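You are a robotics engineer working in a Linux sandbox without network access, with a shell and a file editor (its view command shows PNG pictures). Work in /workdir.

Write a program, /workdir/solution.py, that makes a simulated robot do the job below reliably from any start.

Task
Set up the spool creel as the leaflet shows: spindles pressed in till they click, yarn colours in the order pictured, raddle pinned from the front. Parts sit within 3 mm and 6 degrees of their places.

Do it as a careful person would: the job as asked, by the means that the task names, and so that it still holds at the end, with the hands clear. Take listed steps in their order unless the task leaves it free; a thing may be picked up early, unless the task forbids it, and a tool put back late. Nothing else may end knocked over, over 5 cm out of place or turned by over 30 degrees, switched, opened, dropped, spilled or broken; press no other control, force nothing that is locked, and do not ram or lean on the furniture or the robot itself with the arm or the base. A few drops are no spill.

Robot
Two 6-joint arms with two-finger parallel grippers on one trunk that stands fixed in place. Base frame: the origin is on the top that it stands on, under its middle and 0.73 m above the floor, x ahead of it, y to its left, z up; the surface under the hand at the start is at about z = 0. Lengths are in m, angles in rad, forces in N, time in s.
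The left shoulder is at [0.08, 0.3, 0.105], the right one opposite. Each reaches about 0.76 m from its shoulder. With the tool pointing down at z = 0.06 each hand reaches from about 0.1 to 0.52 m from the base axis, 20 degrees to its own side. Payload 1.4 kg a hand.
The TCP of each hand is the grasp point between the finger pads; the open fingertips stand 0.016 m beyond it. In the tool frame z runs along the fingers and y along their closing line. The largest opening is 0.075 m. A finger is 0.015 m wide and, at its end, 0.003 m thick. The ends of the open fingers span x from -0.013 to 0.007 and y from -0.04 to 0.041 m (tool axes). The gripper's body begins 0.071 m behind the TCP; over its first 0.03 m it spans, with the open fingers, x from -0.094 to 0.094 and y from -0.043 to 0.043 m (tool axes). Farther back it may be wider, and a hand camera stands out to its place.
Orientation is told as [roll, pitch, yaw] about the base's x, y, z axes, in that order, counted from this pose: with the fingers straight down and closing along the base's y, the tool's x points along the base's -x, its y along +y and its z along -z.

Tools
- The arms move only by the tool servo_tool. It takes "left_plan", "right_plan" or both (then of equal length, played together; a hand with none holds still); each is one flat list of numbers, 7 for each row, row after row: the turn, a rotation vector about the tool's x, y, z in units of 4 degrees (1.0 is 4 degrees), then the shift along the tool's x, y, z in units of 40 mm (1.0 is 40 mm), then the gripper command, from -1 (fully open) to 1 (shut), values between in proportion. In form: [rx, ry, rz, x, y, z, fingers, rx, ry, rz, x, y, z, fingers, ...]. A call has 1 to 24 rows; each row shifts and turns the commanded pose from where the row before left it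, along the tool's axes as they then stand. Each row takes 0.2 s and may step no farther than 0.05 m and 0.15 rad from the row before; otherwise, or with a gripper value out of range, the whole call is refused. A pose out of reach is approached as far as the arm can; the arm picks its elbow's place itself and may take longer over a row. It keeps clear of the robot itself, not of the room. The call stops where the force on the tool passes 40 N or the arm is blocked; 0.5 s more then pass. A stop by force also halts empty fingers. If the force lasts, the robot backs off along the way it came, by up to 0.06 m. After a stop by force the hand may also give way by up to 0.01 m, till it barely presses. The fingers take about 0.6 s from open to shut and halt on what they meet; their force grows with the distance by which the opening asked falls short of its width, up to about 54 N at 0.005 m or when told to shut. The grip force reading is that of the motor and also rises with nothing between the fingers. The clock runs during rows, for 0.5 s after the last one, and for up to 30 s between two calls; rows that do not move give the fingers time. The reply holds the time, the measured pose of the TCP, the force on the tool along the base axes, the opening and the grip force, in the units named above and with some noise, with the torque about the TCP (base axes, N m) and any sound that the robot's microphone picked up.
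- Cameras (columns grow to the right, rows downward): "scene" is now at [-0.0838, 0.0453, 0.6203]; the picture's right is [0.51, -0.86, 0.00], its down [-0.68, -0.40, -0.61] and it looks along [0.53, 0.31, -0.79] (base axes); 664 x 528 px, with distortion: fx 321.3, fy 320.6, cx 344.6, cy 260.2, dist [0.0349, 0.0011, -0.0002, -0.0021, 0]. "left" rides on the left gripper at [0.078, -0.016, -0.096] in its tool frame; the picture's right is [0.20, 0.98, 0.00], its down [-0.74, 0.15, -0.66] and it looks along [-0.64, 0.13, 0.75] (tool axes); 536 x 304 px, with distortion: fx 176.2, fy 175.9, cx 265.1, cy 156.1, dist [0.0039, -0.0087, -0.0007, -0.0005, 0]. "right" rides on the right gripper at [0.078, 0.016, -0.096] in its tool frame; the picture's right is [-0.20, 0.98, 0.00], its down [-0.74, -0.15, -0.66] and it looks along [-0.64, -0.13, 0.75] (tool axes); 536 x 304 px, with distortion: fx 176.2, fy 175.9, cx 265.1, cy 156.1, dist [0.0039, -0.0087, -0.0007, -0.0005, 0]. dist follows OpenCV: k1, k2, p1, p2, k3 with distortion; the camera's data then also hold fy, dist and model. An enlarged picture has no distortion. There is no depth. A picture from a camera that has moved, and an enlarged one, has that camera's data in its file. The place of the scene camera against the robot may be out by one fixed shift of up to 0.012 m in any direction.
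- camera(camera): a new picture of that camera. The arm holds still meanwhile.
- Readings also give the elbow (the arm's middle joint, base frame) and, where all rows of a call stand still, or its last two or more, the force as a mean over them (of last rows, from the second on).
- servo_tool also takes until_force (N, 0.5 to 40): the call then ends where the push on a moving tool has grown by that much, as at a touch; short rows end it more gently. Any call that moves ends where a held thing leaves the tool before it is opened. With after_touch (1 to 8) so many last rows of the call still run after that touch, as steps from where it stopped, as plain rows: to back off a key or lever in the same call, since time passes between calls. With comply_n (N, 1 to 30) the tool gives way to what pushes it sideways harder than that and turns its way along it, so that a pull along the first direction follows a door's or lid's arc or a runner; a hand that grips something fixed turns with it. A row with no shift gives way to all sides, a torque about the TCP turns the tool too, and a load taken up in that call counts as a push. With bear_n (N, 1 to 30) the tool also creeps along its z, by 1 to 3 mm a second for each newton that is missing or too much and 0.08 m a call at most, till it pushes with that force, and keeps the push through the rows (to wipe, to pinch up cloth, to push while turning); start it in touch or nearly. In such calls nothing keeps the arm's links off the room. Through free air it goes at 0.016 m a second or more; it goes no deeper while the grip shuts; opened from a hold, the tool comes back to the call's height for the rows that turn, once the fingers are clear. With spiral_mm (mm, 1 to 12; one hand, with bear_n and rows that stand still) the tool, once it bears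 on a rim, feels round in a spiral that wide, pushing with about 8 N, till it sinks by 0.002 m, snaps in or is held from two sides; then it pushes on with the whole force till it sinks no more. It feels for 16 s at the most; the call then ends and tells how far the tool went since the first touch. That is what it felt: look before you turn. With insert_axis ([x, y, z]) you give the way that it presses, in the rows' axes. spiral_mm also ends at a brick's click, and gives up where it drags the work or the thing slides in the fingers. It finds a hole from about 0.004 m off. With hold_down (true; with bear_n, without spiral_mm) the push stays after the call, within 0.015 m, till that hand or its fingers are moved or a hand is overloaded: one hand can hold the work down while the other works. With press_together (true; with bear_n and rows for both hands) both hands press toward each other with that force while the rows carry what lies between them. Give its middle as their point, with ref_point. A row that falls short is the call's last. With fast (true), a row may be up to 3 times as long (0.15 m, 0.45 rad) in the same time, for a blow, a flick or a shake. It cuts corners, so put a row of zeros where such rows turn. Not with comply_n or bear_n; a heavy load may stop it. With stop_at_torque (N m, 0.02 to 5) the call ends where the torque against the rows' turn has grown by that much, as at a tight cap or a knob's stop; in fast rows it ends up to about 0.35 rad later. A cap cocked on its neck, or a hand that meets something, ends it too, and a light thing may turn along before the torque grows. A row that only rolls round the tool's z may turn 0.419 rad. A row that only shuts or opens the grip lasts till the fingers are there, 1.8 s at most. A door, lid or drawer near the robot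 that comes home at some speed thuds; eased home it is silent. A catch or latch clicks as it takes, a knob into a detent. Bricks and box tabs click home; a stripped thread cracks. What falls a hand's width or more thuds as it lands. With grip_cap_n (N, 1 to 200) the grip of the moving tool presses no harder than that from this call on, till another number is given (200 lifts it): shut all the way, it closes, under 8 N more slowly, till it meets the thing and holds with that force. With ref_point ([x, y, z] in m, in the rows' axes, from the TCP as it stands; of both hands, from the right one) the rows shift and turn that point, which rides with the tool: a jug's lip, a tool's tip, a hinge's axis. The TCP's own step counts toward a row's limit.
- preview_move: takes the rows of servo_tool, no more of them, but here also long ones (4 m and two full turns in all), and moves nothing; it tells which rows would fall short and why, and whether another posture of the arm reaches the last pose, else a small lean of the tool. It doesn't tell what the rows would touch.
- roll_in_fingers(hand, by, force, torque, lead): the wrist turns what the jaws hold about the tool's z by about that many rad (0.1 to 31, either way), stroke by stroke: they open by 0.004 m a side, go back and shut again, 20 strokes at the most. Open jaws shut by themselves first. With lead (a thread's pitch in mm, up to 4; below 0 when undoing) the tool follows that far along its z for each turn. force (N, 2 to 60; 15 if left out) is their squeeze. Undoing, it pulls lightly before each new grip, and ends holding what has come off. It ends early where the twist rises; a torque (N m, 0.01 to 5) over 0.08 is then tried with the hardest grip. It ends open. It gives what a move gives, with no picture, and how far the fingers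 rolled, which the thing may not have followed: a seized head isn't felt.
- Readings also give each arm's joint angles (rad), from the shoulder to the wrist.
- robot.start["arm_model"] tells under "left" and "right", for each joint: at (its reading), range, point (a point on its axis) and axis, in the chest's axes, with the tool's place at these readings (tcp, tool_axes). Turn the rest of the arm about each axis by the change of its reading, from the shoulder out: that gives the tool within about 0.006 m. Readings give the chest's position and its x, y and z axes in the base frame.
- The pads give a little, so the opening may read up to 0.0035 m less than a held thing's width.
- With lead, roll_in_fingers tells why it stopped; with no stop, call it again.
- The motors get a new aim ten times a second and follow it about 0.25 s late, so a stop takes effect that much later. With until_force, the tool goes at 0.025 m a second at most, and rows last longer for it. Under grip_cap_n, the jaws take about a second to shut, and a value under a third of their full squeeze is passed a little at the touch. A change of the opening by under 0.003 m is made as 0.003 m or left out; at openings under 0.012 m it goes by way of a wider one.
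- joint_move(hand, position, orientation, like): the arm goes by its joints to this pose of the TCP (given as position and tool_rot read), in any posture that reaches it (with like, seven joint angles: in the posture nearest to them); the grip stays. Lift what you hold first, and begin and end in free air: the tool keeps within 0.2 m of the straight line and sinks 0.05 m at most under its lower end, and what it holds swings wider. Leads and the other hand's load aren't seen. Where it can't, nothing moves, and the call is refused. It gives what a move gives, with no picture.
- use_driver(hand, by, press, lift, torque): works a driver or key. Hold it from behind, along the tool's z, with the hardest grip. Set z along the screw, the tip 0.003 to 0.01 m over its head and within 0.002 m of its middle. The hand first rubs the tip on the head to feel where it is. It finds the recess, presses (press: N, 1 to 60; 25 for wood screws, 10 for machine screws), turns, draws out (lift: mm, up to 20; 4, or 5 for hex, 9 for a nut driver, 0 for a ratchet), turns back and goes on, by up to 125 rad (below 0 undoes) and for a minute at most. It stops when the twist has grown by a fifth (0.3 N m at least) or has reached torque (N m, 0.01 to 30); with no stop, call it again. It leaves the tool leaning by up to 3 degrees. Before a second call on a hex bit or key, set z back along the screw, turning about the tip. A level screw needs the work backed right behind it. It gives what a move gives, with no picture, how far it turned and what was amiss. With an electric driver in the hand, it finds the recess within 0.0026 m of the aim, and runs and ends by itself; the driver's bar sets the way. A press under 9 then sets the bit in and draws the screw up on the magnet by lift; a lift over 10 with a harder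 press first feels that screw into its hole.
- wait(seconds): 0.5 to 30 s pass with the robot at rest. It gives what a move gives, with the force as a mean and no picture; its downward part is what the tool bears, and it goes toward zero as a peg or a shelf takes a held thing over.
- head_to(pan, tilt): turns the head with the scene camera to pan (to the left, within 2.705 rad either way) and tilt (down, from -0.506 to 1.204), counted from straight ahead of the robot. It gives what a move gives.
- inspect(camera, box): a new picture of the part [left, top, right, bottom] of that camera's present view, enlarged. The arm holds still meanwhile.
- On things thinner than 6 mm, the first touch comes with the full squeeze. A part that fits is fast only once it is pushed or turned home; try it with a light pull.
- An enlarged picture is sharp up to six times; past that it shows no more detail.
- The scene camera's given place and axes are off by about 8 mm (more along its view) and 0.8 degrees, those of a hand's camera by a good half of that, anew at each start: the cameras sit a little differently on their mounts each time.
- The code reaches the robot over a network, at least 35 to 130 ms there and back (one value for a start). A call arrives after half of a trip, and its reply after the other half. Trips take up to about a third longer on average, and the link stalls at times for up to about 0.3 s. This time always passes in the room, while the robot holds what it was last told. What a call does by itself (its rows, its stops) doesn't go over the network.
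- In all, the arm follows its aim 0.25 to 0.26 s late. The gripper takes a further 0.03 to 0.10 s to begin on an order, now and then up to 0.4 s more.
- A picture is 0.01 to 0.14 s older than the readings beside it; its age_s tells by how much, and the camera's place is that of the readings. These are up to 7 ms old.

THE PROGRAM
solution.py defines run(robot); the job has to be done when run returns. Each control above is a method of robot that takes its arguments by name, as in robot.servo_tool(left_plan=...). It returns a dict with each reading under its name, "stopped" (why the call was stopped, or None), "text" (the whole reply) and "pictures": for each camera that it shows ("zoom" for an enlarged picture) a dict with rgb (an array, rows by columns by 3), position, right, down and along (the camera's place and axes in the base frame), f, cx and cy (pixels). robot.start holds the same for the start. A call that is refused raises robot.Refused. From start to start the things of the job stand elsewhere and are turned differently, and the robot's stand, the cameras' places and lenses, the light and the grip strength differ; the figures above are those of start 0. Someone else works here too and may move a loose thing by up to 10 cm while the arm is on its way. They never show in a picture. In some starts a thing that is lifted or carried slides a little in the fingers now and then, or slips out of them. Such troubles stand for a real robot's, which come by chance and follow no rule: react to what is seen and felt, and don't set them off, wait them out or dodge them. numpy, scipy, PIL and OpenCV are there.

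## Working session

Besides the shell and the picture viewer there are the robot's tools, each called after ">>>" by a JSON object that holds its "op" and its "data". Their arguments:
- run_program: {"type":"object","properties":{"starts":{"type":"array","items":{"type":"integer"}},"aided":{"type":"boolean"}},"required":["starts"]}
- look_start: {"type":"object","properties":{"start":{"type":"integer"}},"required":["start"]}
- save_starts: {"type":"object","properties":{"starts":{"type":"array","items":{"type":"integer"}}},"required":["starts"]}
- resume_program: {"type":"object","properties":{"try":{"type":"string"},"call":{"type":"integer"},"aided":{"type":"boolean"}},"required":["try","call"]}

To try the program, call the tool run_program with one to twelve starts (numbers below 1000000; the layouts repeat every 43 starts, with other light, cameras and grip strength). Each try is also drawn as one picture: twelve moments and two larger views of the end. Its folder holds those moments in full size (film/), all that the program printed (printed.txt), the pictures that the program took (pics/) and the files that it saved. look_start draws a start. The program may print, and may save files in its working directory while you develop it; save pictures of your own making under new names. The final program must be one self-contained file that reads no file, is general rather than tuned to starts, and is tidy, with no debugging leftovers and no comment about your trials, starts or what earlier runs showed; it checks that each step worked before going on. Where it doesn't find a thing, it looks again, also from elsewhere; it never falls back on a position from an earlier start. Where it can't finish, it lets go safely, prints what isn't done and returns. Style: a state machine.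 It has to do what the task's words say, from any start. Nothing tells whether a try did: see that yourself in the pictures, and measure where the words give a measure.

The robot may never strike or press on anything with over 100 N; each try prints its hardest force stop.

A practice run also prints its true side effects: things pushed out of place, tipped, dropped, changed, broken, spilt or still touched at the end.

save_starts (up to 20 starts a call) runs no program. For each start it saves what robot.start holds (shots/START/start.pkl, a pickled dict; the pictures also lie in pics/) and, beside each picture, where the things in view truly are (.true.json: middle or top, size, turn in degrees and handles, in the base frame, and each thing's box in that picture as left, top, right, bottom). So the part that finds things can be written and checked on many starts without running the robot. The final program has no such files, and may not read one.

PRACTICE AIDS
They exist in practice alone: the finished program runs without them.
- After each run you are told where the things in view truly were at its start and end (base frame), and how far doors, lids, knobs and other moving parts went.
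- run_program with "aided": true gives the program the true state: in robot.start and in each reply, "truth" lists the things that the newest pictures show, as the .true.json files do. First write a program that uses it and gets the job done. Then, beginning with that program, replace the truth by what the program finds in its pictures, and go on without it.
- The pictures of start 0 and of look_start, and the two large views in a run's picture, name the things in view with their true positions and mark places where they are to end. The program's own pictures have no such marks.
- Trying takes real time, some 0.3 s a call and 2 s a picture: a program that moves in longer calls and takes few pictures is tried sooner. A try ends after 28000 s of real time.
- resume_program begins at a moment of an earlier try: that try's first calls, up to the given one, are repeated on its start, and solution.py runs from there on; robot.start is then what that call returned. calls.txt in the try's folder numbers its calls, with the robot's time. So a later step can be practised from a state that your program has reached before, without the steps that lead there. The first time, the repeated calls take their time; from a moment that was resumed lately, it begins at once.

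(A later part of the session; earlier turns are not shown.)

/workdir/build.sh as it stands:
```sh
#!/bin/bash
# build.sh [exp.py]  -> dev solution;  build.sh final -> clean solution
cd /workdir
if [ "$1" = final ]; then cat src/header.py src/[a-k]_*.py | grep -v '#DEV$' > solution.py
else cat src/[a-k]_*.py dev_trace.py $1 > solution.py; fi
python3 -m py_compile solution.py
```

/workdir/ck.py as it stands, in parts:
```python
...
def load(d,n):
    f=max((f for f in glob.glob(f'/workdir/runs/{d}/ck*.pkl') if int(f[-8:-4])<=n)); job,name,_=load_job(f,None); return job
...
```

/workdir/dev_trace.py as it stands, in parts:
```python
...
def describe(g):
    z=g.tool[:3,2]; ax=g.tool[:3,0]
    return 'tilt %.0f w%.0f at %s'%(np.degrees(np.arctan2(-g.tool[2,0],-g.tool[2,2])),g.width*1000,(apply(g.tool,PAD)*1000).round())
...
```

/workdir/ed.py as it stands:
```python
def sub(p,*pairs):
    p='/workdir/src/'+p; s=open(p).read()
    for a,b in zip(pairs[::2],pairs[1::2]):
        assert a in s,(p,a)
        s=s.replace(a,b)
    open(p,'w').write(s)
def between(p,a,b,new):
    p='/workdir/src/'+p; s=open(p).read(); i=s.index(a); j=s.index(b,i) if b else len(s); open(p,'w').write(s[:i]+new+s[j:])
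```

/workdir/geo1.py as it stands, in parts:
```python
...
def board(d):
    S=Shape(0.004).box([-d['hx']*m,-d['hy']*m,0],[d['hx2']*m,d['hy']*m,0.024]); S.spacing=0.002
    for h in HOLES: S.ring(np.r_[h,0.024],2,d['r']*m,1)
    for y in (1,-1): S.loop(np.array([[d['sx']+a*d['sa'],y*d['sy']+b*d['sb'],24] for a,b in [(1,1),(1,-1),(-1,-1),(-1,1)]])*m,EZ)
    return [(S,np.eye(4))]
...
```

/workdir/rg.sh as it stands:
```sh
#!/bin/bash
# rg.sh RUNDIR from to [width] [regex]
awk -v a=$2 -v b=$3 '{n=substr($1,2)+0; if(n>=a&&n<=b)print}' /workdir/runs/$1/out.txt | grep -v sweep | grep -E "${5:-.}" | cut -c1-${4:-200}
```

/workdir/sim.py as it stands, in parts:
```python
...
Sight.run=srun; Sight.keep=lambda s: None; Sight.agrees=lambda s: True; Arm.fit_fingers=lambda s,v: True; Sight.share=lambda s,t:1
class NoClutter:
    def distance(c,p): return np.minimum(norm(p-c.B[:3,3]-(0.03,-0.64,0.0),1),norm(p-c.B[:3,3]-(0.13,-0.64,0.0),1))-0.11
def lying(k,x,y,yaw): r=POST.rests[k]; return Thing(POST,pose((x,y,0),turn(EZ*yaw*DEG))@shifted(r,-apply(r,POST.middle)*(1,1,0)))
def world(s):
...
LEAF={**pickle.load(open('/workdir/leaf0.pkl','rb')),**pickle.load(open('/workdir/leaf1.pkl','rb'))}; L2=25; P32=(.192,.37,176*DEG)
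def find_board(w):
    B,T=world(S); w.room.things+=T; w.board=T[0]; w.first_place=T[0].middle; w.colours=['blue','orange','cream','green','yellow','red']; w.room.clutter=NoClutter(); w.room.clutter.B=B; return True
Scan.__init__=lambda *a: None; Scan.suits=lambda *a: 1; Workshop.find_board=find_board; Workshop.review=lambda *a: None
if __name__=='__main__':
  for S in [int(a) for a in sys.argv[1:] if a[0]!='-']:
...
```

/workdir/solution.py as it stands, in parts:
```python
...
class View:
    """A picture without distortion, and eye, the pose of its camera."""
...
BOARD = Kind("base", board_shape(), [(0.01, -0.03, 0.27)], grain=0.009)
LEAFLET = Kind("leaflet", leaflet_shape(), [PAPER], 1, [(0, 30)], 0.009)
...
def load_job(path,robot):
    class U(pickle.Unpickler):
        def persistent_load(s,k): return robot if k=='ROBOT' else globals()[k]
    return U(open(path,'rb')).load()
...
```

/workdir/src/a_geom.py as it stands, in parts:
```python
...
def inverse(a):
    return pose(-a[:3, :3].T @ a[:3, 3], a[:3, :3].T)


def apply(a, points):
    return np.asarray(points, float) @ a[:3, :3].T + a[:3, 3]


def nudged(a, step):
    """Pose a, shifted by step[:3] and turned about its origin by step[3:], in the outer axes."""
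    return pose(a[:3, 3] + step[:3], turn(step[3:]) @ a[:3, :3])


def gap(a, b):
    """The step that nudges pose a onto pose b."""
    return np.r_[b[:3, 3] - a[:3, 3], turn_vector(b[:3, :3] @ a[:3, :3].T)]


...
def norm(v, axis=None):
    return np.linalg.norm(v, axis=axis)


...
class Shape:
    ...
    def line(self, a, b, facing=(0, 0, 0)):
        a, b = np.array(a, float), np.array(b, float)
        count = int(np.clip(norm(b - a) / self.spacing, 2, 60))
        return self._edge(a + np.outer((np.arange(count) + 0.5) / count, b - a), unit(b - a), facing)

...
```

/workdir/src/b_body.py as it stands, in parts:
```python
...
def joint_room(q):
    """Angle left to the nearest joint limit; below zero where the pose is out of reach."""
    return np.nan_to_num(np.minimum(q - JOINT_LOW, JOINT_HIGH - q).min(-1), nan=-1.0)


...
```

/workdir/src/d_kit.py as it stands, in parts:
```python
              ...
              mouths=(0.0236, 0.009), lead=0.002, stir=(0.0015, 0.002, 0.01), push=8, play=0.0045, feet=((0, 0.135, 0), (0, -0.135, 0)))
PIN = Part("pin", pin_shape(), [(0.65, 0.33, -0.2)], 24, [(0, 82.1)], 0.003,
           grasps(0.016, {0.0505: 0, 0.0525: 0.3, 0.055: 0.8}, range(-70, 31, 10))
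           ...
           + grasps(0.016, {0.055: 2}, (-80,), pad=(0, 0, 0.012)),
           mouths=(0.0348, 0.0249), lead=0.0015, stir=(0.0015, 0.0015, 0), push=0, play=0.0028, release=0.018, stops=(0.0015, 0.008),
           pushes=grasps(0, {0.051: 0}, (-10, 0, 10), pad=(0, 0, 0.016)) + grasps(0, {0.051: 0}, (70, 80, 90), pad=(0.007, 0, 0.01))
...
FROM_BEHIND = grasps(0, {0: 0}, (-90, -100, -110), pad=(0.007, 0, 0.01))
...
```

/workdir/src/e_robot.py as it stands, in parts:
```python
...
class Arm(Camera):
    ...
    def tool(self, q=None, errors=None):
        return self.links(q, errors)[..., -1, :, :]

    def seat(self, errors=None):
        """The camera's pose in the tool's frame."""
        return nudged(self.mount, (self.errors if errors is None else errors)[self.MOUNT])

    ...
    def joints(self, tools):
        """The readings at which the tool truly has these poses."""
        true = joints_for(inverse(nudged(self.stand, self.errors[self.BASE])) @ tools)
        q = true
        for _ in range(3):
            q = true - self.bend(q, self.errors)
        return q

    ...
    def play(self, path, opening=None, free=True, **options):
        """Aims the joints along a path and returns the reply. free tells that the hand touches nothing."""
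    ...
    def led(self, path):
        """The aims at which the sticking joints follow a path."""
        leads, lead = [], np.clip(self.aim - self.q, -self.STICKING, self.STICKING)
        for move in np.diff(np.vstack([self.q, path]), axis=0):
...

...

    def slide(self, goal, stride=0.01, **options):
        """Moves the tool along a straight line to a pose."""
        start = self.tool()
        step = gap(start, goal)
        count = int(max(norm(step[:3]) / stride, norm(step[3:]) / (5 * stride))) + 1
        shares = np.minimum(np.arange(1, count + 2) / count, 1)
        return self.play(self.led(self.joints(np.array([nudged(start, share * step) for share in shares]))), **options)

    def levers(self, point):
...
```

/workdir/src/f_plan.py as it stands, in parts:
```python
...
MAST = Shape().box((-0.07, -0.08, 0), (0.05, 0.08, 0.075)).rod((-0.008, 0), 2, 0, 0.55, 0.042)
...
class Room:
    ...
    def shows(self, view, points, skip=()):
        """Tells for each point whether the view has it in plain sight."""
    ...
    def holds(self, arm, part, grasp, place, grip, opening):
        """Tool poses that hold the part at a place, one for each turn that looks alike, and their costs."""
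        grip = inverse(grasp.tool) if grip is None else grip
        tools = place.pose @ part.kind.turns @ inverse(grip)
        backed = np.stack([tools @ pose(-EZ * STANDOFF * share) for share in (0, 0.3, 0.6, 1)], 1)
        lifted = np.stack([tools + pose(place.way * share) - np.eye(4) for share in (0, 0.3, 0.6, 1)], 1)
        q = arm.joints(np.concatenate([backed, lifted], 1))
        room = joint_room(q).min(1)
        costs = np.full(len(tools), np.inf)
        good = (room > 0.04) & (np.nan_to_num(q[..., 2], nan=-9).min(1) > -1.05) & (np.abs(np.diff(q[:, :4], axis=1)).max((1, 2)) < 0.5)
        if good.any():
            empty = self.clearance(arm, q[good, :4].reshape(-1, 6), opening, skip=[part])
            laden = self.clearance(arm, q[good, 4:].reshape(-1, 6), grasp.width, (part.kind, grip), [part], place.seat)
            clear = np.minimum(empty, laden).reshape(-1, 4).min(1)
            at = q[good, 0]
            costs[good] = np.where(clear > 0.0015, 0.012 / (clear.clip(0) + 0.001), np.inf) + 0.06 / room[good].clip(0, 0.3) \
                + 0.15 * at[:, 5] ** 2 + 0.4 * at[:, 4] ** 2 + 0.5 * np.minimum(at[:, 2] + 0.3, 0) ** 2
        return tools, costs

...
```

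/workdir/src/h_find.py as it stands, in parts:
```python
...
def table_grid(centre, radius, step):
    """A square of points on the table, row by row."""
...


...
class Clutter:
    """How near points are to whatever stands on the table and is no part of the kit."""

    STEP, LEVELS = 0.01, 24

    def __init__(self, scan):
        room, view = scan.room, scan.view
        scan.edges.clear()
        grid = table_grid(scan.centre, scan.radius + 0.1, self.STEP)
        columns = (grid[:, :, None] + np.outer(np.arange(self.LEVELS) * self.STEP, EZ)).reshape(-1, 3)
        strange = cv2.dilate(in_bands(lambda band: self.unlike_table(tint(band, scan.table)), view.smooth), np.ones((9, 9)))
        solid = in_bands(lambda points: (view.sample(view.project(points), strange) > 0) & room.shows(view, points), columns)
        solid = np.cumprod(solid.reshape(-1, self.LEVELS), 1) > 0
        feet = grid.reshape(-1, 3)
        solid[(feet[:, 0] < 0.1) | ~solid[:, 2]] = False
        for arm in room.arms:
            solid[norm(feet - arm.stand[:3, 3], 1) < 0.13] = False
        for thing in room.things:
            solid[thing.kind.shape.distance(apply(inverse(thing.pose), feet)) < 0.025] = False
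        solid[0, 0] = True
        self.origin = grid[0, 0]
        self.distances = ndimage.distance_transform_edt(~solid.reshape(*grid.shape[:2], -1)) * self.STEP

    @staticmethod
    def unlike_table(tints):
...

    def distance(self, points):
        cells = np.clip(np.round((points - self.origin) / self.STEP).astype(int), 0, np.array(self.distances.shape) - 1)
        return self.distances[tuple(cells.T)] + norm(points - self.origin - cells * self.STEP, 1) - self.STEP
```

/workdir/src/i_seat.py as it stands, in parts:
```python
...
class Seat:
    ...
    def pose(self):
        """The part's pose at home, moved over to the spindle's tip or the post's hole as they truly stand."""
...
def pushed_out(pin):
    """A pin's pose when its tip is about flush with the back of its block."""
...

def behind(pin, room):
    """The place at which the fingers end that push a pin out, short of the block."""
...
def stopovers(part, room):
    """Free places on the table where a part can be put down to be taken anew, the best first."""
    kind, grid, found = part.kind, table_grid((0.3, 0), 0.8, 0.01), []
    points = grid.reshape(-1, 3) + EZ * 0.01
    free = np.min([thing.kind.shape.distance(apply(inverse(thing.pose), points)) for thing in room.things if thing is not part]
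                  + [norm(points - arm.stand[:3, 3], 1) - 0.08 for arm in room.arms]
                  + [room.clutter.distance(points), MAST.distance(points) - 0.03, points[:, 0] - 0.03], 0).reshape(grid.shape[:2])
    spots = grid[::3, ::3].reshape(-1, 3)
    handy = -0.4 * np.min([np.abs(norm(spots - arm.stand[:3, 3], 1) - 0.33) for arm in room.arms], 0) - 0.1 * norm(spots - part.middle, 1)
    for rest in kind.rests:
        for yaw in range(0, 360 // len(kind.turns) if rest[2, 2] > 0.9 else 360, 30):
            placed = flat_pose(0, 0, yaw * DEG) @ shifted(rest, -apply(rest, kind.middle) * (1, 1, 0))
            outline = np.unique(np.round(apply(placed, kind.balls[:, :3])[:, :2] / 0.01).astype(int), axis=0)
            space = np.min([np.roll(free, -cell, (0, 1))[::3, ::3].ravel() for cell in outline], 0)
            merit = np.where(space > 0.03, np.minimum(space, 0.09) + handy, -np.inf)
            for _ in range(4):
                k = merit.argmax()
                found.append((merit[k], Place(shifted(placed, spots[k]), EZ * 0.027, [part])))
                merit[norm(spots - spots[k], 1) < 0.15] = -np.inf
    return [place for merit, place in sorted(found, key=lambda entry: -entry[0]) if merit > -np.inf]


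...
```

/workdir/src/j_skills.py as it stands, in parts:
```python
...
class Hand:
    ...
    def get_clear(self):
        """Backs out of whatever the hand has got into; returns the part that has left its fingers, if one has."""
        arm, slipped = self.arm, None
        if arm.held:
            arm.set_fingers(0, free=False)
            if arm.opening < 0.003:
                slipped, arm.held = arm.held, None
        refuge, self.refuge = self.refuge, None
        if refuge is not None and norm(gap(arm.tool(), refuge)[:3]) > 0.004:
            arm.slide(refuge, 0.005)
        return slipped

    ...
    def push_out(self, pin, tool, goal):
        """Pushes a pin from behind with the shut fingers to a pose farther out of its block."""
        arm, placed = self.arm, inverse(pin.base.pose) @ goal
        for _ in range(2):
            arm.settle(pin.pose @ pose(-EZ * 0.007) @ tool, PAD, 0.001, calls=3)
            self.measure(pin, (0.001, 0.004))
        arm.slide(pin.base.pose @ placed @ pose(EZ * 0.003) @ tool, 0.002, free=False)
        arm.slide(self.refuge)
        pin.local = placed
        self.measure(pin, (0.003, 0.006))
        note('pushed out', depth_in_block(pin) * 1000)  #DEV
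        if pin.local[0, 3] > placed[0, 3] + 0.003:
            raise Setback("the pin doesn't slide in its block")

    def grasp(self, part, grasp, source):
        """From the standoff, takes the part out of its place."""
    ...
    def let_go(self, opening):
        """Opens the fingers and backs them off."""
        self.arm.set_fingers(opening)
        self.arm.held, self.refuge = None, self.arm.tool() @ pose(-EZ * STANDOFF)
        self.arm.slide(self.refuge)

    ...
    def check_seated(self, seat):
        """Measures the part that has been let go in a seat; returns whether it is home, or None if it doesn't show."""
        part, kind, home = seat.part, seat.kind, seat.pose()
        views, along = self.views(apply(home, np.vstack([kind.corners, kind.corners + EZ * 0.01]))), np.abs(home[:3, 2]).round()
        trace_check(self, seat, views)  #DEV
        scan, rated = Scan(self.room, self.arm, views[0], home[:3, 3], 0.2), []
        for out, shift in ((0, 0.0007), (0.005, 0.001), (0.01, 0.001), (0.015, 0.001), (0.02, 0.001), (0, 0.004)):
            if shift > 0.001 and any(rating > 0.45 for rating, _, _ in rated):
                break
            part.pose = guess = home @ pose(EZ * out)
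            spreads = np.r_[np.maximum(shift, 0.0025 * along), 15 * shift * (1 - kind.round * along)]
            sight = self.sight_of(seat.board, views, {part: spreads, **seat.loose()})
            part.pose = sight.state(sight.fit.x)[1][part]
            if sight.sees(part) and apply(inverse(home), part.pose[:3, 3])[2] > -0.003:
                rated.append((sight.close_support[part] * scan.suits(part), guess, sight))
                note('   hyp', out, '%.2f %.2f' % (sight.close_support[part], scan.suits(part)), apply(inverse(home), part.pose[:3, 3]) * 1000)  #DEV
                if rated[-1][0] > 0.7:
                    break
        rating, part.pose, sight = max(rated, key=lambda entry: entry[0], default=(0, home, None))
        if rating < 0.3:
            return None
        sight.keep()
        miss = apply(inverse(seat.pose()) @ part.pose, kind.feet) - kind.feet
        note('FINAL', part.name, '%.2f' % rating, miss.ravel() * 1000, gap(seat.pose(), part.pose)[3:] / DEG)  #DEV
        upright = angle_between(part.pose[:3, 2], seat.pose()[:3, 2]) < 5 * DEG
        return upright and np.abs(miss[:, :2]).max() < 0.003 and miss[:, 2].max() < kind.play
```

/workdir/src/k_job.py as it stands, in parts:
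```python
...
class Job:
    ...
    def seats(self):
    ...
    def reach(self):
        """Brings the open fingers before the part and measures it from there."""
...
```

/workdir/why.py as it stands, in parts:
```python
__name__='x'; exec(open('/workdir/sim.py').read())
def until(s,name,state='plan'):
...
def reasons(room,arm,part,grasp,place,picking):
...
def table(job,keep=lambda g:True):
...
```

```bash
cd /workdir; PYTHONPATH=. python3 - <<'E'
from ed import *
sub('d_kit.py','[(0, 82.1)]','[(0, 90)]','play=0.0028','play=0.0022')
sub('j_skills.py','miss[:, 2].max() < kind.play','miss[:, 2].max() < kind.play + 0.0002 * min(seat.setbacks, 4) * bool(kind.pushes)')
E
./build.sh; cat > /tmp/c1.py <<'E'
import sys; sys.argv=sys.argv[:1]
exec(open('/workdir/ck.py').read())
job=load('048_start56',265); job.seat=job.seats[-1]; room=job.room; pin=next(filter(job.seat.takes,room.things))
print(pin.local[:3,3]*1000, pin.base and pin.base.name, pin.middle*1000)
for arm in room.arms:
    for g in FROM_BEHIND: print(arm.name,describe(g),reasons(room,arm,pin,g,behind(pin,room),False))
pin.pose=pushed_out(pin)
table(job,lambda g:True)
E
python3 /tmp/c1.py | grep -v "^l tilt" | grep -v "| j. .* | j. " | cut -c1-130
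```

```text
[20.77 26.48 28.  ] pin block [ 239.23 -387.38   27.11]
left tilt -90 w0 at [  7.   0. -10.] laden post -21.0
left tilt -100 w0 at [  5.   0. -11.] far
left tilt -110 w0 at [  3.   0. -12.] far
right tilt -90 w0 at [  7.   0. -10.] laden spindle -8.9
right tilt -100 w0 at [  5.   0. -11.] spindle -10.2
right tilt -110 w0 at [  3.   0. -12.] laden spindle -12.2
parts [array([ 232., -387.,   27.])] seat [ 262. -169.   81.]
r tilt -70 w16 at [ 0.  0. 50.] | laden post 5.5 | pin block 3.2
r tilt -60 w16 at [ 0.  0. 50.] | laden post 8.1 | pin block 1.1
r tilt -50 w16 at [ 0.  0. 50.] | laden post 10.3 | laden self -15.3
r tilt -40 w16 at [ 0.  0. 50.] | laden post 10.1 | laden self -18.0
r tilt -30 w16 at [ 0.  0. 50.] | j3 0.04 | laden self -18.0
r tilt -20 w16 at [ 0.  0. 50.] | j3 -0.09 | laden self -26.4
r tilt -10 w16 at [ 0.  0. 50.] | self -55.3 | laden self -42.4
r tilt -0 w16 at [ 0.  0. 50.] | self -35.0 | self -68.0
r tilt 10 w16 at [ 0.  0. 50.] | laden self -28.0 | self -77.0
r tilt 20 w16 at [ 0.  0. 50.] | self -28.0 | laden self -51.0
r tilt 30 w16 at [ 0.  0. 50.] | self -26.1 | laden table -32.7
r tilt -70 w16 at [ 0.  0. 52.] | laden post 6.9 | pin block 5.2
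r tilt -60 w16 at [ 0.  0. 52.] | laden post 10.0 | table 1.1
r tilt -50 w16 at [ 0.  0. 52.] | laden post 12.3 | laden self -15.3
r tilt -40 w16 at [ 0.  0. 52.] | laden post 12.1 | laden self -18.0
r tilt -30 w16 at [ 0.  0. 52.] | j3 0.03 | laden self -19.3
r tilt -20 w16 at [ 0.  0. 52.] | j3 -0.09 | laden self -27.9
r tilt -10 w16 at [ 0.  0. 52.] | self -55.3 | laden self -42.4
r tilt -0 w16 at [ 0.  0. 52.] | self -35.8 | self -68.0
r tilt 10 w16 at [ 0.  0. 52.] | laden self -28.0 | self -77.1
r tilt 20 w16 at [ 0.  0. 52.] | self -28.0 | laden self -51.4
r tilt 30 w16 at [ 0.  0. 52.] | self -26.3 | laden table -32.8
r tilt -70 w16 at [ 0.  0. 55.] | laden post 8.8 | table 6.4
r tilt -60 w16 at [ 0.  0. 55.] | laden post 11.8 | table 1.0
r tilt -50 w16 at [ 0.  0. 55.] | laden post 14.5 | laden self -15.3
r tilt -40 w16 at [ 0.  0. 55.] | laden post 14.6 | laden self -18.0
r tilt -30 w16 at [ 0.  0. 55.] | j3 0.01 | laden self -20.9
r tilt -20 w16 at [ 0.  0. 55.] | j3 -0.10 | laden self -28.0
r tilt -10 w16 at [ 0.  0. 55.] | self -55.3 | laden self -42.6
r tilt -0 w16 at [ 0.  0. 55.] | self -36.7 | self -68.1
r tilt 10 w16 at [ 0.  0. 55.] | laden self -28.0 | self -77.2
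r tilt 20 w16 at [ 0.  0. 55.] | self -28.0 | laden self -51.9
r tilt 30 w16 at [ 0.  0. 55.] | self -26.6 | laden table -32.9
r tilt 60 w16 at [ 0.  0. 48.] | laden post 7.0 | laden self -28.0
r tilt 70 w16 at [ 0.  0. 48.] | laden post 8.1 | laden self -21.6
r tilt 80 w16 at [ 0.  0. 48.] | laden post 9.5 | laden self -13.2
r tilt 90 w16 at [ 0.  0. 48.] | self -32.3 | post -34.9
r tilt 100 w16 at [ 0.  0. 48.] | j3 -0.03 | post -47.9
r tilt 110 w16 at [ 0.  0. 48.] | j3 -0.11 | base -42.4
r tilt 60 w16 at [ 0.  0. 51.] | laden self 8.7 | laden self -28.0
r tilt 70 w16 at [ 0.  0. 51.] | laden post 11.1 | laden self -21.7
r tilt 80 w16 at [ 0.  0. 51.] | laden post 12.5 | laden self -13.2
r tilt 90 w16 at [ 0.  0. 51.] | self -35.0 | laden self -6.1
r tilt 100 w16 at [ 0.  0. 51.] | j3 -0.02 | post -47.5
r tilt 110 w16 at [ 0.  0. 51.] | j3 -0.10 | base -42.6
r tilt -90 w16 at [ 9.  0. 46.] | laden post 1.6 | laden pin block -0.4
r tilt -80 w16 at [ 9.  0. 48.] | laden post 4.3 | pin block 2.0
r tilt -70 w16 at [ 9.  0. 49.] | laden post 7.5 | pin block 5.5
r tilt 70 w16 at [-7.  0. 55.] | laden post 15.0 | laden self -17.7
r tilt 80 w16 at [-8.  0. 54.] | laden post 15.0 | laden self -7.3
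r tilt 90 w16 at [-9.  0. 52.] | self -36.9 | laden self 2.8
r tilt 100 w16 at [-9.  0. 50.] | j3 -0.04 | post -53.2
r tilt -90 w16 at [ 9.  0. 49.] | laden post 3.1 | laden pin block 2.5
r tilt -80 w16 at [ 9.  0. 51.] | laden post 6.2 | pin block 3.2
r tilt -70 w16 at [ 9.  0. 52.] | laden post 9.7 | pin block 8.5
r tilt 70 w16 at [-7.  0. 58.] | laden self 16.9 | laden self -17.7
r tilt 80 w16 at [-8.  0. 57.] | laden post 18.0 | laden self -7.3
r tilt 90 w16 at [-9.  0. 55.] | self -39.7 | laden self 2.7
r tilt 100 w16 at [-9.  0. 53.] | j3 -0.04 | post -49.8
r tilt 110 w16 at [-9.  0. 52.] | j3 -0.13 | post -47.6
r tilt -80 w16 at [ 9.  0. 54.] | laden post 8.6 | pin block 5.3
```

```bash
cd /workdir; ./rg.sh 048_start126 233 281 190 "true lock|STATE|SETB|CHOOSE|grip off|pre-close|stopped|WORK" | tail -32; grep -n "def joint_room" -A6 src/*.py; ls runs/048_start126/film | tail -3
```

```text
[237 322s] STATE recover cpu 65 wall 620 mem 302
[237 322s] SETBACK recover the hand can't reach that far
[237 322s] STATE recover cpu 65 wall 620 mem 302
[237 322s] STATE choose cpu 65 wall 620 mem 302
[237 322s] STATE make_room cpu 65 wall 620 mem 302
[237 322s] STATE plan cpu 65 wall 621 mem 302
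[237 322s] CHOOSE right pin right tilt 100 w16 at [-9.  0. 53.] cost 5.1 
[237 322s] STATE reach cpu 68 wall 623 mem 302
[249 353s] STATE grasp cpu 70 wall 644 mem 302
[262 362s] pre-close [ 0.21 -1.04  0.1  -3.78 -0.91 -0.85] [20.65 27.46 28.  ]
[263 362s]    true locking pin [196.  57.  28.] -88.0 93
[264 364s]    true locking pin [159.  55.  26.] -88.0 94
[266 366s] grip off [-0.16 -0.86 -0.92  0.1  12.82 -5.16] w 14.4
[266 366s] STATE carry cpu 71 wall 654 mem 302
[266 366s] STATE set_down cpu 71 wall 654 mem 302
[267 366s]    true locking pin [157.  51. 125.] -88.0 94
[268 369s]    true locking pin [ 384. -350.  182.] 138.0 82
[269 374s]    true locking pin [ 369. -399.  188.] 122.0 81
[270 376s]    true locking pin [ 370. -401.   39.] 122.0 81
[273 378s]    true locking pin [ 373. -398.   17.] 121.0 79
[274 380s]    true locking pin [ 373. -397.   18.] 120.0 87
[277 384s]    true locking pin [ 376. -401.   18.] 120.0 90
[280 387s] STATE choose cpu 71 wall 673 mem 302
[280 387s] STATE make_room cpu 71 wall 673 mem 302
[280 387s] STATE plan cpu 82 wall 684 mem 371
[280 387s] SETBACK plan no grasp gets a part to the right pin
[280 387s] STATE recover cpu 83 wall 685 mem 371
[281 401s] STATE choose cpu 83 wall 691 mem 371
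[281 401s] STATE make_room cpu 83 wall 691 mem 371
[281 401s] STATE plan cpu 95 wall 711 mem 371
[281 401s] SETBACK plan no grasp gets a part to the right pin
[281 401s] STATE recover cpu 96 wall 713 mem 371
src/b_body.py:54:def joint_room(q):
src/b_body.py-55-    """Angle left to the nearest joint limit; below zero where the pose is out of reach."""
src/b_body.py-56-    return np.nan_to_num(np.minimum(q - JOINT_LOW, JOINT_HIGH - q).min(-1), nan=-1.0)
src/b_body.py-57-
src/b_body.py-58-
src/b_body.py-59-def finger_section(z):
src/b_body.py-60-    """Thickness of a finger, and the x of its slanted edge, at a z of the tool's frame."""
09_290s.png
10_348s.png
11_401s.png
```

```bash
cd /workdir; python3 - <<'E'
import cv2,glob,numpy as np
a=cv2.imread(sorted(glob.glob('runs/048_start126/mos*.png'))[0]); print(a.shape)
f=sorted(glob.glob('runs/048_start126/fit*.jpg'))[-1]; b=cv2.imread(f)
a=cv2.resize(a,None,fx=.45,fy=.45,interpolation=cv2.INTER_AREA); b=cv2.resize(b[:,:804],None,fx=a.shape[0]/459*.62,fy=a.shape[0]/459*.62)
b=cv2.copyMakeBorder(b,0,a.shape[0]-b.shape[0],0,0,0); cv2.imwrite('view/a.png',np.hstack([a,b]))
E
```

```text
(1572, 1992, 3)
```

View /workdir/view/a.png

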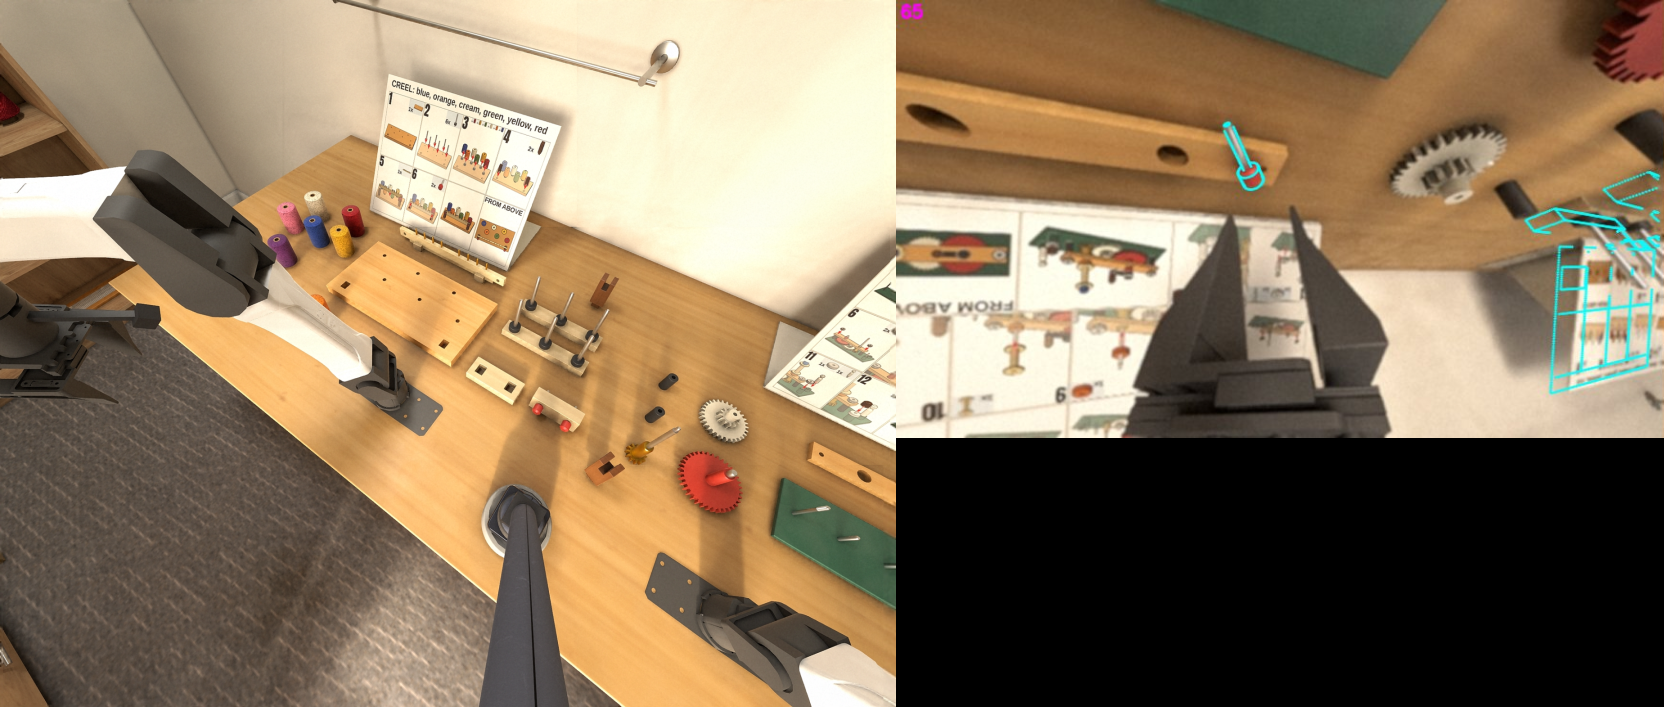

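```bash
cd /workdir; cat > /tmp/e2.py <<'E'
from ed import *
sub('h_find.py','''    """How near points are to whatever stands on the table and is no part of the kit."""''',
'''    """How near points are to whatever stands on the table and is no part of the kit, and where the table was seen bare."""''',
'''        grid = table_grid(scan.centre, scan.radius + 0.1, self.STEP)
''','''        grid = table_grid((0.9, 0), 1.0, self.STEP)[:100]
''','''        feet = grid.reshape(-1, 3)
''','''        feet = grid.reshape(-1, 3)
        bare = ~solid[:, 0] & room.shows(view, feet, room.things)
''','''        for thing in room.things:
            solid[thing.kind.shape.distance(apply(inverse(thing.pose), feet)) < 0.025] = False
''','''        for thing in room.things:
            near = thing.kind.shape.distance(apply(inverse(thing.pose), feet)) < 0.025
            solid[near], bare[near] = False, True
        bare |= ~room.shows(view, feet) & room.shows(view, feet, room.things)
''','''.reshape(*grid.shape[:2], -1)) * self.STEP
''','''.reshape(*grid.shape[:2], -1)) * self.STEP
        self.bare = ndimage.distance_transform_edt(ndimage.binary_closing(bare.reshape(grid.shape[:2]))) * self.STEP
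''','''    def distance(self, points):
        cells = np.clip(np.round((points - self.origin) / self.STEP).astype(int), 0, np.array(self.distances.shape) - 1)
        return self.distances[tuple(cells.T)] + norm(points - self.origin - cells * self.STEP, 1) - self.STEP
''','''    def cells(self, points):
        return np.clip(np.round((points - self.origin) / self.STEP).astype(int), 0, np.array(self.distances.shape) - 1)

    def distance(self, points):
        cells = self.cells(points)
        return self.distances[tuple(cells.T)] + norm(points - self.origin - cells * self.STEP, 1) - self.STEP

    def bare_round(self, points):
        return self.bare[tuple(self.cells(points).T[:2])]
''')
sub('i_seat.py','[room.clutter.distance(points), MAST','[room.clutter.bare_round(points), MAST')
sub('f_plan.py','''        """Tool poses that hold the part at a place, one for each turn that looks alike, and their costs."""
        grip = inverse(grasp.tool) if grip is None else grip
''','''        """Tool poses that hold the part at a place, one for each turn that looks alike, and their costs.

        Without a grip the part is still to be grasped, and a reserve is kept for how it may come to sit.
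        """
        grip, reserve = (inverse(grasp.tool), 1) if grip is None else (grip, 0)
''','''(room > 0.04) & (np.nan_to_num(q[..., 2], nan=-9).min(1) > -1.05) & (np.abs(np.diff(q[:, :4], axis=1)).max((1, 2)) < 0.5)''',
'''(room > 0.01 + 0.03 * reserve) & (np.nan_to_num(q[..., 2], nan=-9).min(1) > -1.2 + 0.15 * reserve) \\
            & (np.abs(np.diff(q[:, :4], axis=1)).max((1, 2)) < 0.7 - 0.2 * reserve)''',
'clear > 0.0015, 0.012','clear > -0.0005 + 0.002 * reserve, 0.012')
sub('e_robot.py','''    def slide(self, goal, stride=0.01, **options):
        """Moves the tool along a straight line to a pose."""
        start = self.tool()
        step = gap(start, goal)
        count = int(max(norm(step[:3]) / stride, norm(step[3:]) / (5 * stride))) + 1
        shares = np.minimum(np.arange(1, count + 2) / count, 1)
        return self.play(self.led(self.joints(np.array([nudged(start, share * step) for share in shares]))), **options)
''','''    def line(self, goal, stride):
        """Joint angles along a straight line from the tool to a pose."""
        start = self.tool()
        step = gap(start, goal)
        count = int(max(norm(step[:3]) / stride, norm(step[3:]) / (5 * stride))) + 1
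        return self.joints(np.array([nudged(start, share * step) for share in np.minimum(np.arange(1, count + 2) / count, 1)]))

    def slide(self, goal, stride=0.01, **options):
        return self.play(self.led(self.line(goal, stride)), **options)

    def back_off(self, goal, stride=0.01):
        """Moves the tool toward a pose as far as the joints reach."""
        path = list(itertools.takewhile(lambda q: joint_room(q) > -0.02, self.line(goal, stride)))
        if path:
            self.play(self.led(np.array(path + path[-1:])))
''')
sub('j_skills.py','arm.slide(refuge, 0.005)','arm.back_off(refuge, 0.005)','self.arm.slide(self.refuge)','self.arm.back_off(self.refuge)','        arm.slide(self.refuge)\n','        arm.back_off(self.refuge)\n')
E
PYTHONPATH=. python3 /tmp/e2.py; sed -i 's/^class NoClutter:/class NoClutter:\n    def bare_round(c,p): return np.minimum(c.distance(p),np.minimum(0.75-p[:,0],0.7-norm(p[:,:2]-c.B[:2,3],1)))/' sim.py; ./build.sh; cat t_survey.py; ls runs/04[3678]_*/mos*.png | wc -l
```

```text
import sys,os
os.chdir('/tmp'); exec(open('/workdir/solution.py').read()); exec(open('/workdir/stub.py').read())
def note(*a): print(*a) if a[0] in('FOUND','   found?','leaflet') and '-v' in sys.argv else None
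class R: pass
ims=[]
for s in [int(a) for a in sys.argv[1:] if a[0]!='-']:
    r=R(); r.start=pickle.load(open(f'/workdir/shots/{s}/start.pkl','rb')); w=Workshop(r)
    rgb,f,c,eye,qs=pickle.load(open(f'/workdir/runs/039_start{s}/mosaic.pkl','rb'))
    for a,q in zip(w.arms,qs): a.q=q
    w.head.mosaic=lambda n: View(rgb,f,c,eye); t0=time.time(); w.find_board(); B,T=true_things(s)
    print(s,'%.0fs'%(time.time()-t0),w.colours,dict(collections.Counter(t.kind.name for t in w.room.things)),'unseen',len(w.unseen))
    M=B@inverse(w.board.pose)
    print('   ',' '.join('%.1f'%min([norm(apply(M,t.middle)-u.middle)*1000 for u in T if u.kind is t.kind]+[99]) for t in w.room.things))
    h=(w.room.clutter.distances==0).sum(-1)[::-1,::-1]; im=cv2.cvtColor(cv2.resize(np.uint8(h*10),None,fx=3,fy=3,interpolation=0),cv2.COLOR_GRAY2BGR)
    px=lambda p:tuple(int(v) for v in (np.array(h.shape)*3-(p-w.room.clutter.origin)[:2]*300)[::-1])
    for t in w.room.things: cv2.circle(im,px(t.middle),3,(0,255,0),-1)
    for p in w.unseen: cv2.circle(im,px(p),1,(0,0,255),-1)
    ims.append(im)
cv2.imwrite('/workdir/view/a.png',np.hstack(ims))
149
```

```bash
cd /workdir; sed -i '/bare |= ~room.shows/d' src/h_find.py; ./build.sh; cat > t_mos.py <<'E'
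"""python3 t_mos.py [-v] RUNDIR...: the survey on the first saved mosaic"""
import sys,glob; ARGS=sys.argv[1:]
import os; os.makedirs(f'/tmp/m{os.getpid()}',exist_ok=True); os.chdir(f'/tmp/m{os.getpid()}')
src=open('/workdir/sim.py').read()
exec(open('/workdir/solution.py').read()); exec(open('/workdir/stub.py').read())
exec(src[src.index('def lying'):src.index('def find_board')])
def note(*a):
    if '-v' in ARGS and a[0] in('FOUND','   found?','leaflet'): print(*a)
trace_sight=lambda *a: None
def setup(d,k=0):
    f=sorted(glob.glob(f'/workdir/runs/{d}/mos*.png'))[k]; name,F,c,eye=pickle.load(open(f[:-3]+'pkl','rb'))
    job,_,_=load_job(f.replace('mos','mj')[:-3]+'pkl',None); view=View(cv2.imread(f)[:,:,::-1],F,c,eye)
    return job,view
def judge(w,s):
    B,T=world(s%43); M=B@inverse(w.board.pose); out=[]
    for t in w.room.things:
        e=min([norm(apply(M,t.middle)-u.middle)*1000 for u in T if u.kind is t.kind and u.colour==t.colour]+[999])
        if e>(30 if t.kind is LEAFLET or t.colour in('pink','purple') else 10) and not(t.colour in('pink','purple') and e<150): out.append('FALSE %s %s'%(t.name,(t.middle*1000).round().astype(int)))
    miss=['%s'%(u.name) for u in T if not any(t.kind is u.kind and t.colour==u.colour and (norm(apply(M,t.middle)-u.middle)<0.03 or u.colour in('pink','purple')) for t in w.room.things)]
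    return '%s | missing %s'%(', '.join(out),', '.join(miss))
if __name__=='__main__':
  for d in [a for a in ARGS if a[0]!='-']:
    job,view=setup(d); w=job.shop; w.head.mosaic=lambda n: view; t0=time.time(); s=int(d.split('start')[1])
    ok=w.find_board()
    print(d,'%.0fs'%(time.time()-t0),('' if w.colours else 'NOCOL ')+judge(w,s) if ok else 'NO BOARD',flush=True)
    if '-p' in ARGS and ok:
        h=(w.room.clutter.distances==0).sum(-1); b=w.room.clutter.bare
        im=np.dstack([np.uint8(h*10),np.uint8((b>0)*70+(b>.04)*70),np.uint8(h*10)])[::-1,::-1]
        cv2.imwrite('/workdir/view/c_%d.png'%s,cv2.resize(im,None,fx=4,fy=4,interpolation=0))
E
for d in runs/04[3678]_*; do f=$(ls $d/mj*.pkl 2>/dev/null | head -1); [ -n "$f" ] && echo ${d#runs/}; done | sort -t t -k3 -n -u > /tmp/dirs.txt; wc -l < /tmp/dirs.txt; ls -d runs/*_start25 runs/*_start40 runs/*_start57 runs/*_start98; time (cat /tmp/dirs.txt | OMP_NUM_THREADS=1 xargs -P2 -n3 python3 t_mos.py 2>&1 | cut -c1-250)
```

```text
22
runs/009_start25
runs/010_start40
runs/041_start40
runs/042_start25
runs/042_start40
runs/043_start57
runs/046_start57
runs/046_start98
048_start8 3s NO BOARD
047_start27 41s  | missing orange spool, green spool
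048_start16 49s  | missing 
043_start43 42s  | missing orange spool, green spool, pink spool
047_start21 37s FALSE leaflet [554 355 125] | missing orange spool, green spool, leaflet
046_start44 41s  | missing orange spool, green spool
047_start46 45s  | missing yellow spool
047_start54 47s  | missing raddle rests, orange spool, cream spool
047_start49 46s  | missing green spool
043_start56 46s  | missing raddle rests, yellow spool
043_start52 45s FALSE spindle rack [ 471 -184    9], FALSE spindle [ 480 -573    9], FALSE spindle [ 478 -646    9], FALSE spindle [ 482 -500    9] | missing spindle rack, raddle rests, spindle, spindle, spindle
043_start57 50s FALSE spindle rack [495 354   9] | missing spindle rack, spindle, spindle, spindle
043_start60 51s FALSE spindle [467 -54   9], FALSE orange spool [154 384  34] | missing spindle rack, raddle rests, spindle, spindle, spindle, orange spool
043_start67 41s  | missing green spool
043_start65 39s  | missing orange spool, green spool
043_start73 37s  | missing raddle rests, orange spool, green spool
043_start66 36s  | missing green spool
043_start74 41s  | missing green spool
047_start78 41s  | missing raddle rests, cream spool, yellow spool
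047_start86 3s NO BOARD
046_start126 38s FALSE leaflet [558 477 125] | missing orange spool, green spool, leaflet
046_start98 42s FALSE spindle rack [415 295   9], FALSE spindle [437 185   9], FALSE spindle [443 338   9], FALSE spindle [446 419   9] | missing spindle rack, raddle rests, spindle, spindle, spindle, raddle
real	7m18.246s
user	14m15.300s
sys	0m2.503s
```

```bash
cd /workdir; wc -l src/*.py; cat /tmp/dirs.txt; cat t_mos.py; nproc; free -g
```

```text
   209 src/a_geom.py
   131 src/b_body.py
   143 src/c_vision.py
   249 src/d_kit.py
   317 src/e_robot.py
   231 src/f_plan.py
   127 src/g_look.py
   227 src/h_find.py
   132 src/i_seat.py
   280 src/j_skills.py
   458 src/k_job.py
  2504 total
048_start8
048_start16
047_start21
047_start27
043_start43
046_start44
047_start46
047_start49
043_start52
047_start54
043_start56
043_start57
043_start60
043_start65
043_start66
043_start67
043_start73
043_start74
047_start78
047_start86
046_start98
046_start126
"""python3 t_mos.py [-v] RUNDIR...: the survey on the first saved mosaic"""
import sys,glob; ARGS=sys.argv[1:]
import os; os.makedirs(f'/tmp/m{os.getpid()}',exist_ok=True); os.chdir(f'/tmp/m{os.getpid()}')
src=open('/workdir/sim.py').read()
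exec(open('/workdir/solution.py').read()); exec(open('/workdir/stub.py').read())
exec(src[src.index('def lying'):src.index('def find_board')])
def note(*a):
    if '-v' in ARGS and a[0] in('FOUND','   found?','leaflet'): print(*a)
trace_sight=lambda *a: None
def setup(d,k=0):
    f=sorted(glob.glob(f'/workdir/runs/{d}/mos*.png'))[k]; name,F,c,eye=pickle.load(open(f[:-3]+'pkl','rb'))
    job,_,_=load_job(f.replace('mos','mj')[:-3]+'pkl',None); view=View(cv2.imread(f)[:,:,::-1],F,c,eye)
    return job,view
def judge(w,s):
    B,T=world(s%43); M=B@inverse(w.board.pose); out=[]
    for t in w.room.things:
        e=min([norm(apply(M,t.middle)-u.middle)*1000 for u in T if u.kind is t.kind and u.colour==t.colour]+[999])
        if e>(30 if t.kind is LEAFLET or t.colour in('pink','purple') else 10) and not(t.colour in('pink','purple') and e<150): out.append('FALSE %s %s'%(t.name,(t.middle*1000).round().astype(int)))
    miss=['%s'%(u.name) for u in T if not any(t.kind is u.kind and t.colour==u.colour and (norm(apply(M,t.middle)-u.middle)<0.03 or u.colour in('pink','purple')) for t in w.room.things)]
    return '%s | missing %s'%(', '.join(out),', '.join(miss))
if __name__=='__main__':
  for d in [a for a in ARGS if a[0]!='-']:
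    job,view=setup(d); w=job.shop; w.head.mosaic=lambda n: view; t0=time.time(); s=int(d.split('start')[1])
    ok=w.find_board()
    print(d,'%.0fs'%(time.time()-t0),('' if w.colours else 'NOCOL ')+judge(w,s) if ok else 'NO BOARD',flush=True)
    if '-p' in ARGS and ok:
        h=(w.room.clutter.distances==0).sum(-1); b=w.room.clutter.bare
        im=np.dstack([np.uint8(h*10),np.uint8((b>0)*70+(b>.04)*70),np.uint8(h*10)])[::-1,::-1]
        cv2.imwrite('/workdir/view/c_%d.png'%s,cv2.resize(im,None,fx=4,fy=4,interpolation=0))
2
               total        used        free      shared  buff/cache   available
Mem:               3           0           2           0           0           3
Swap:              0           0           0
```

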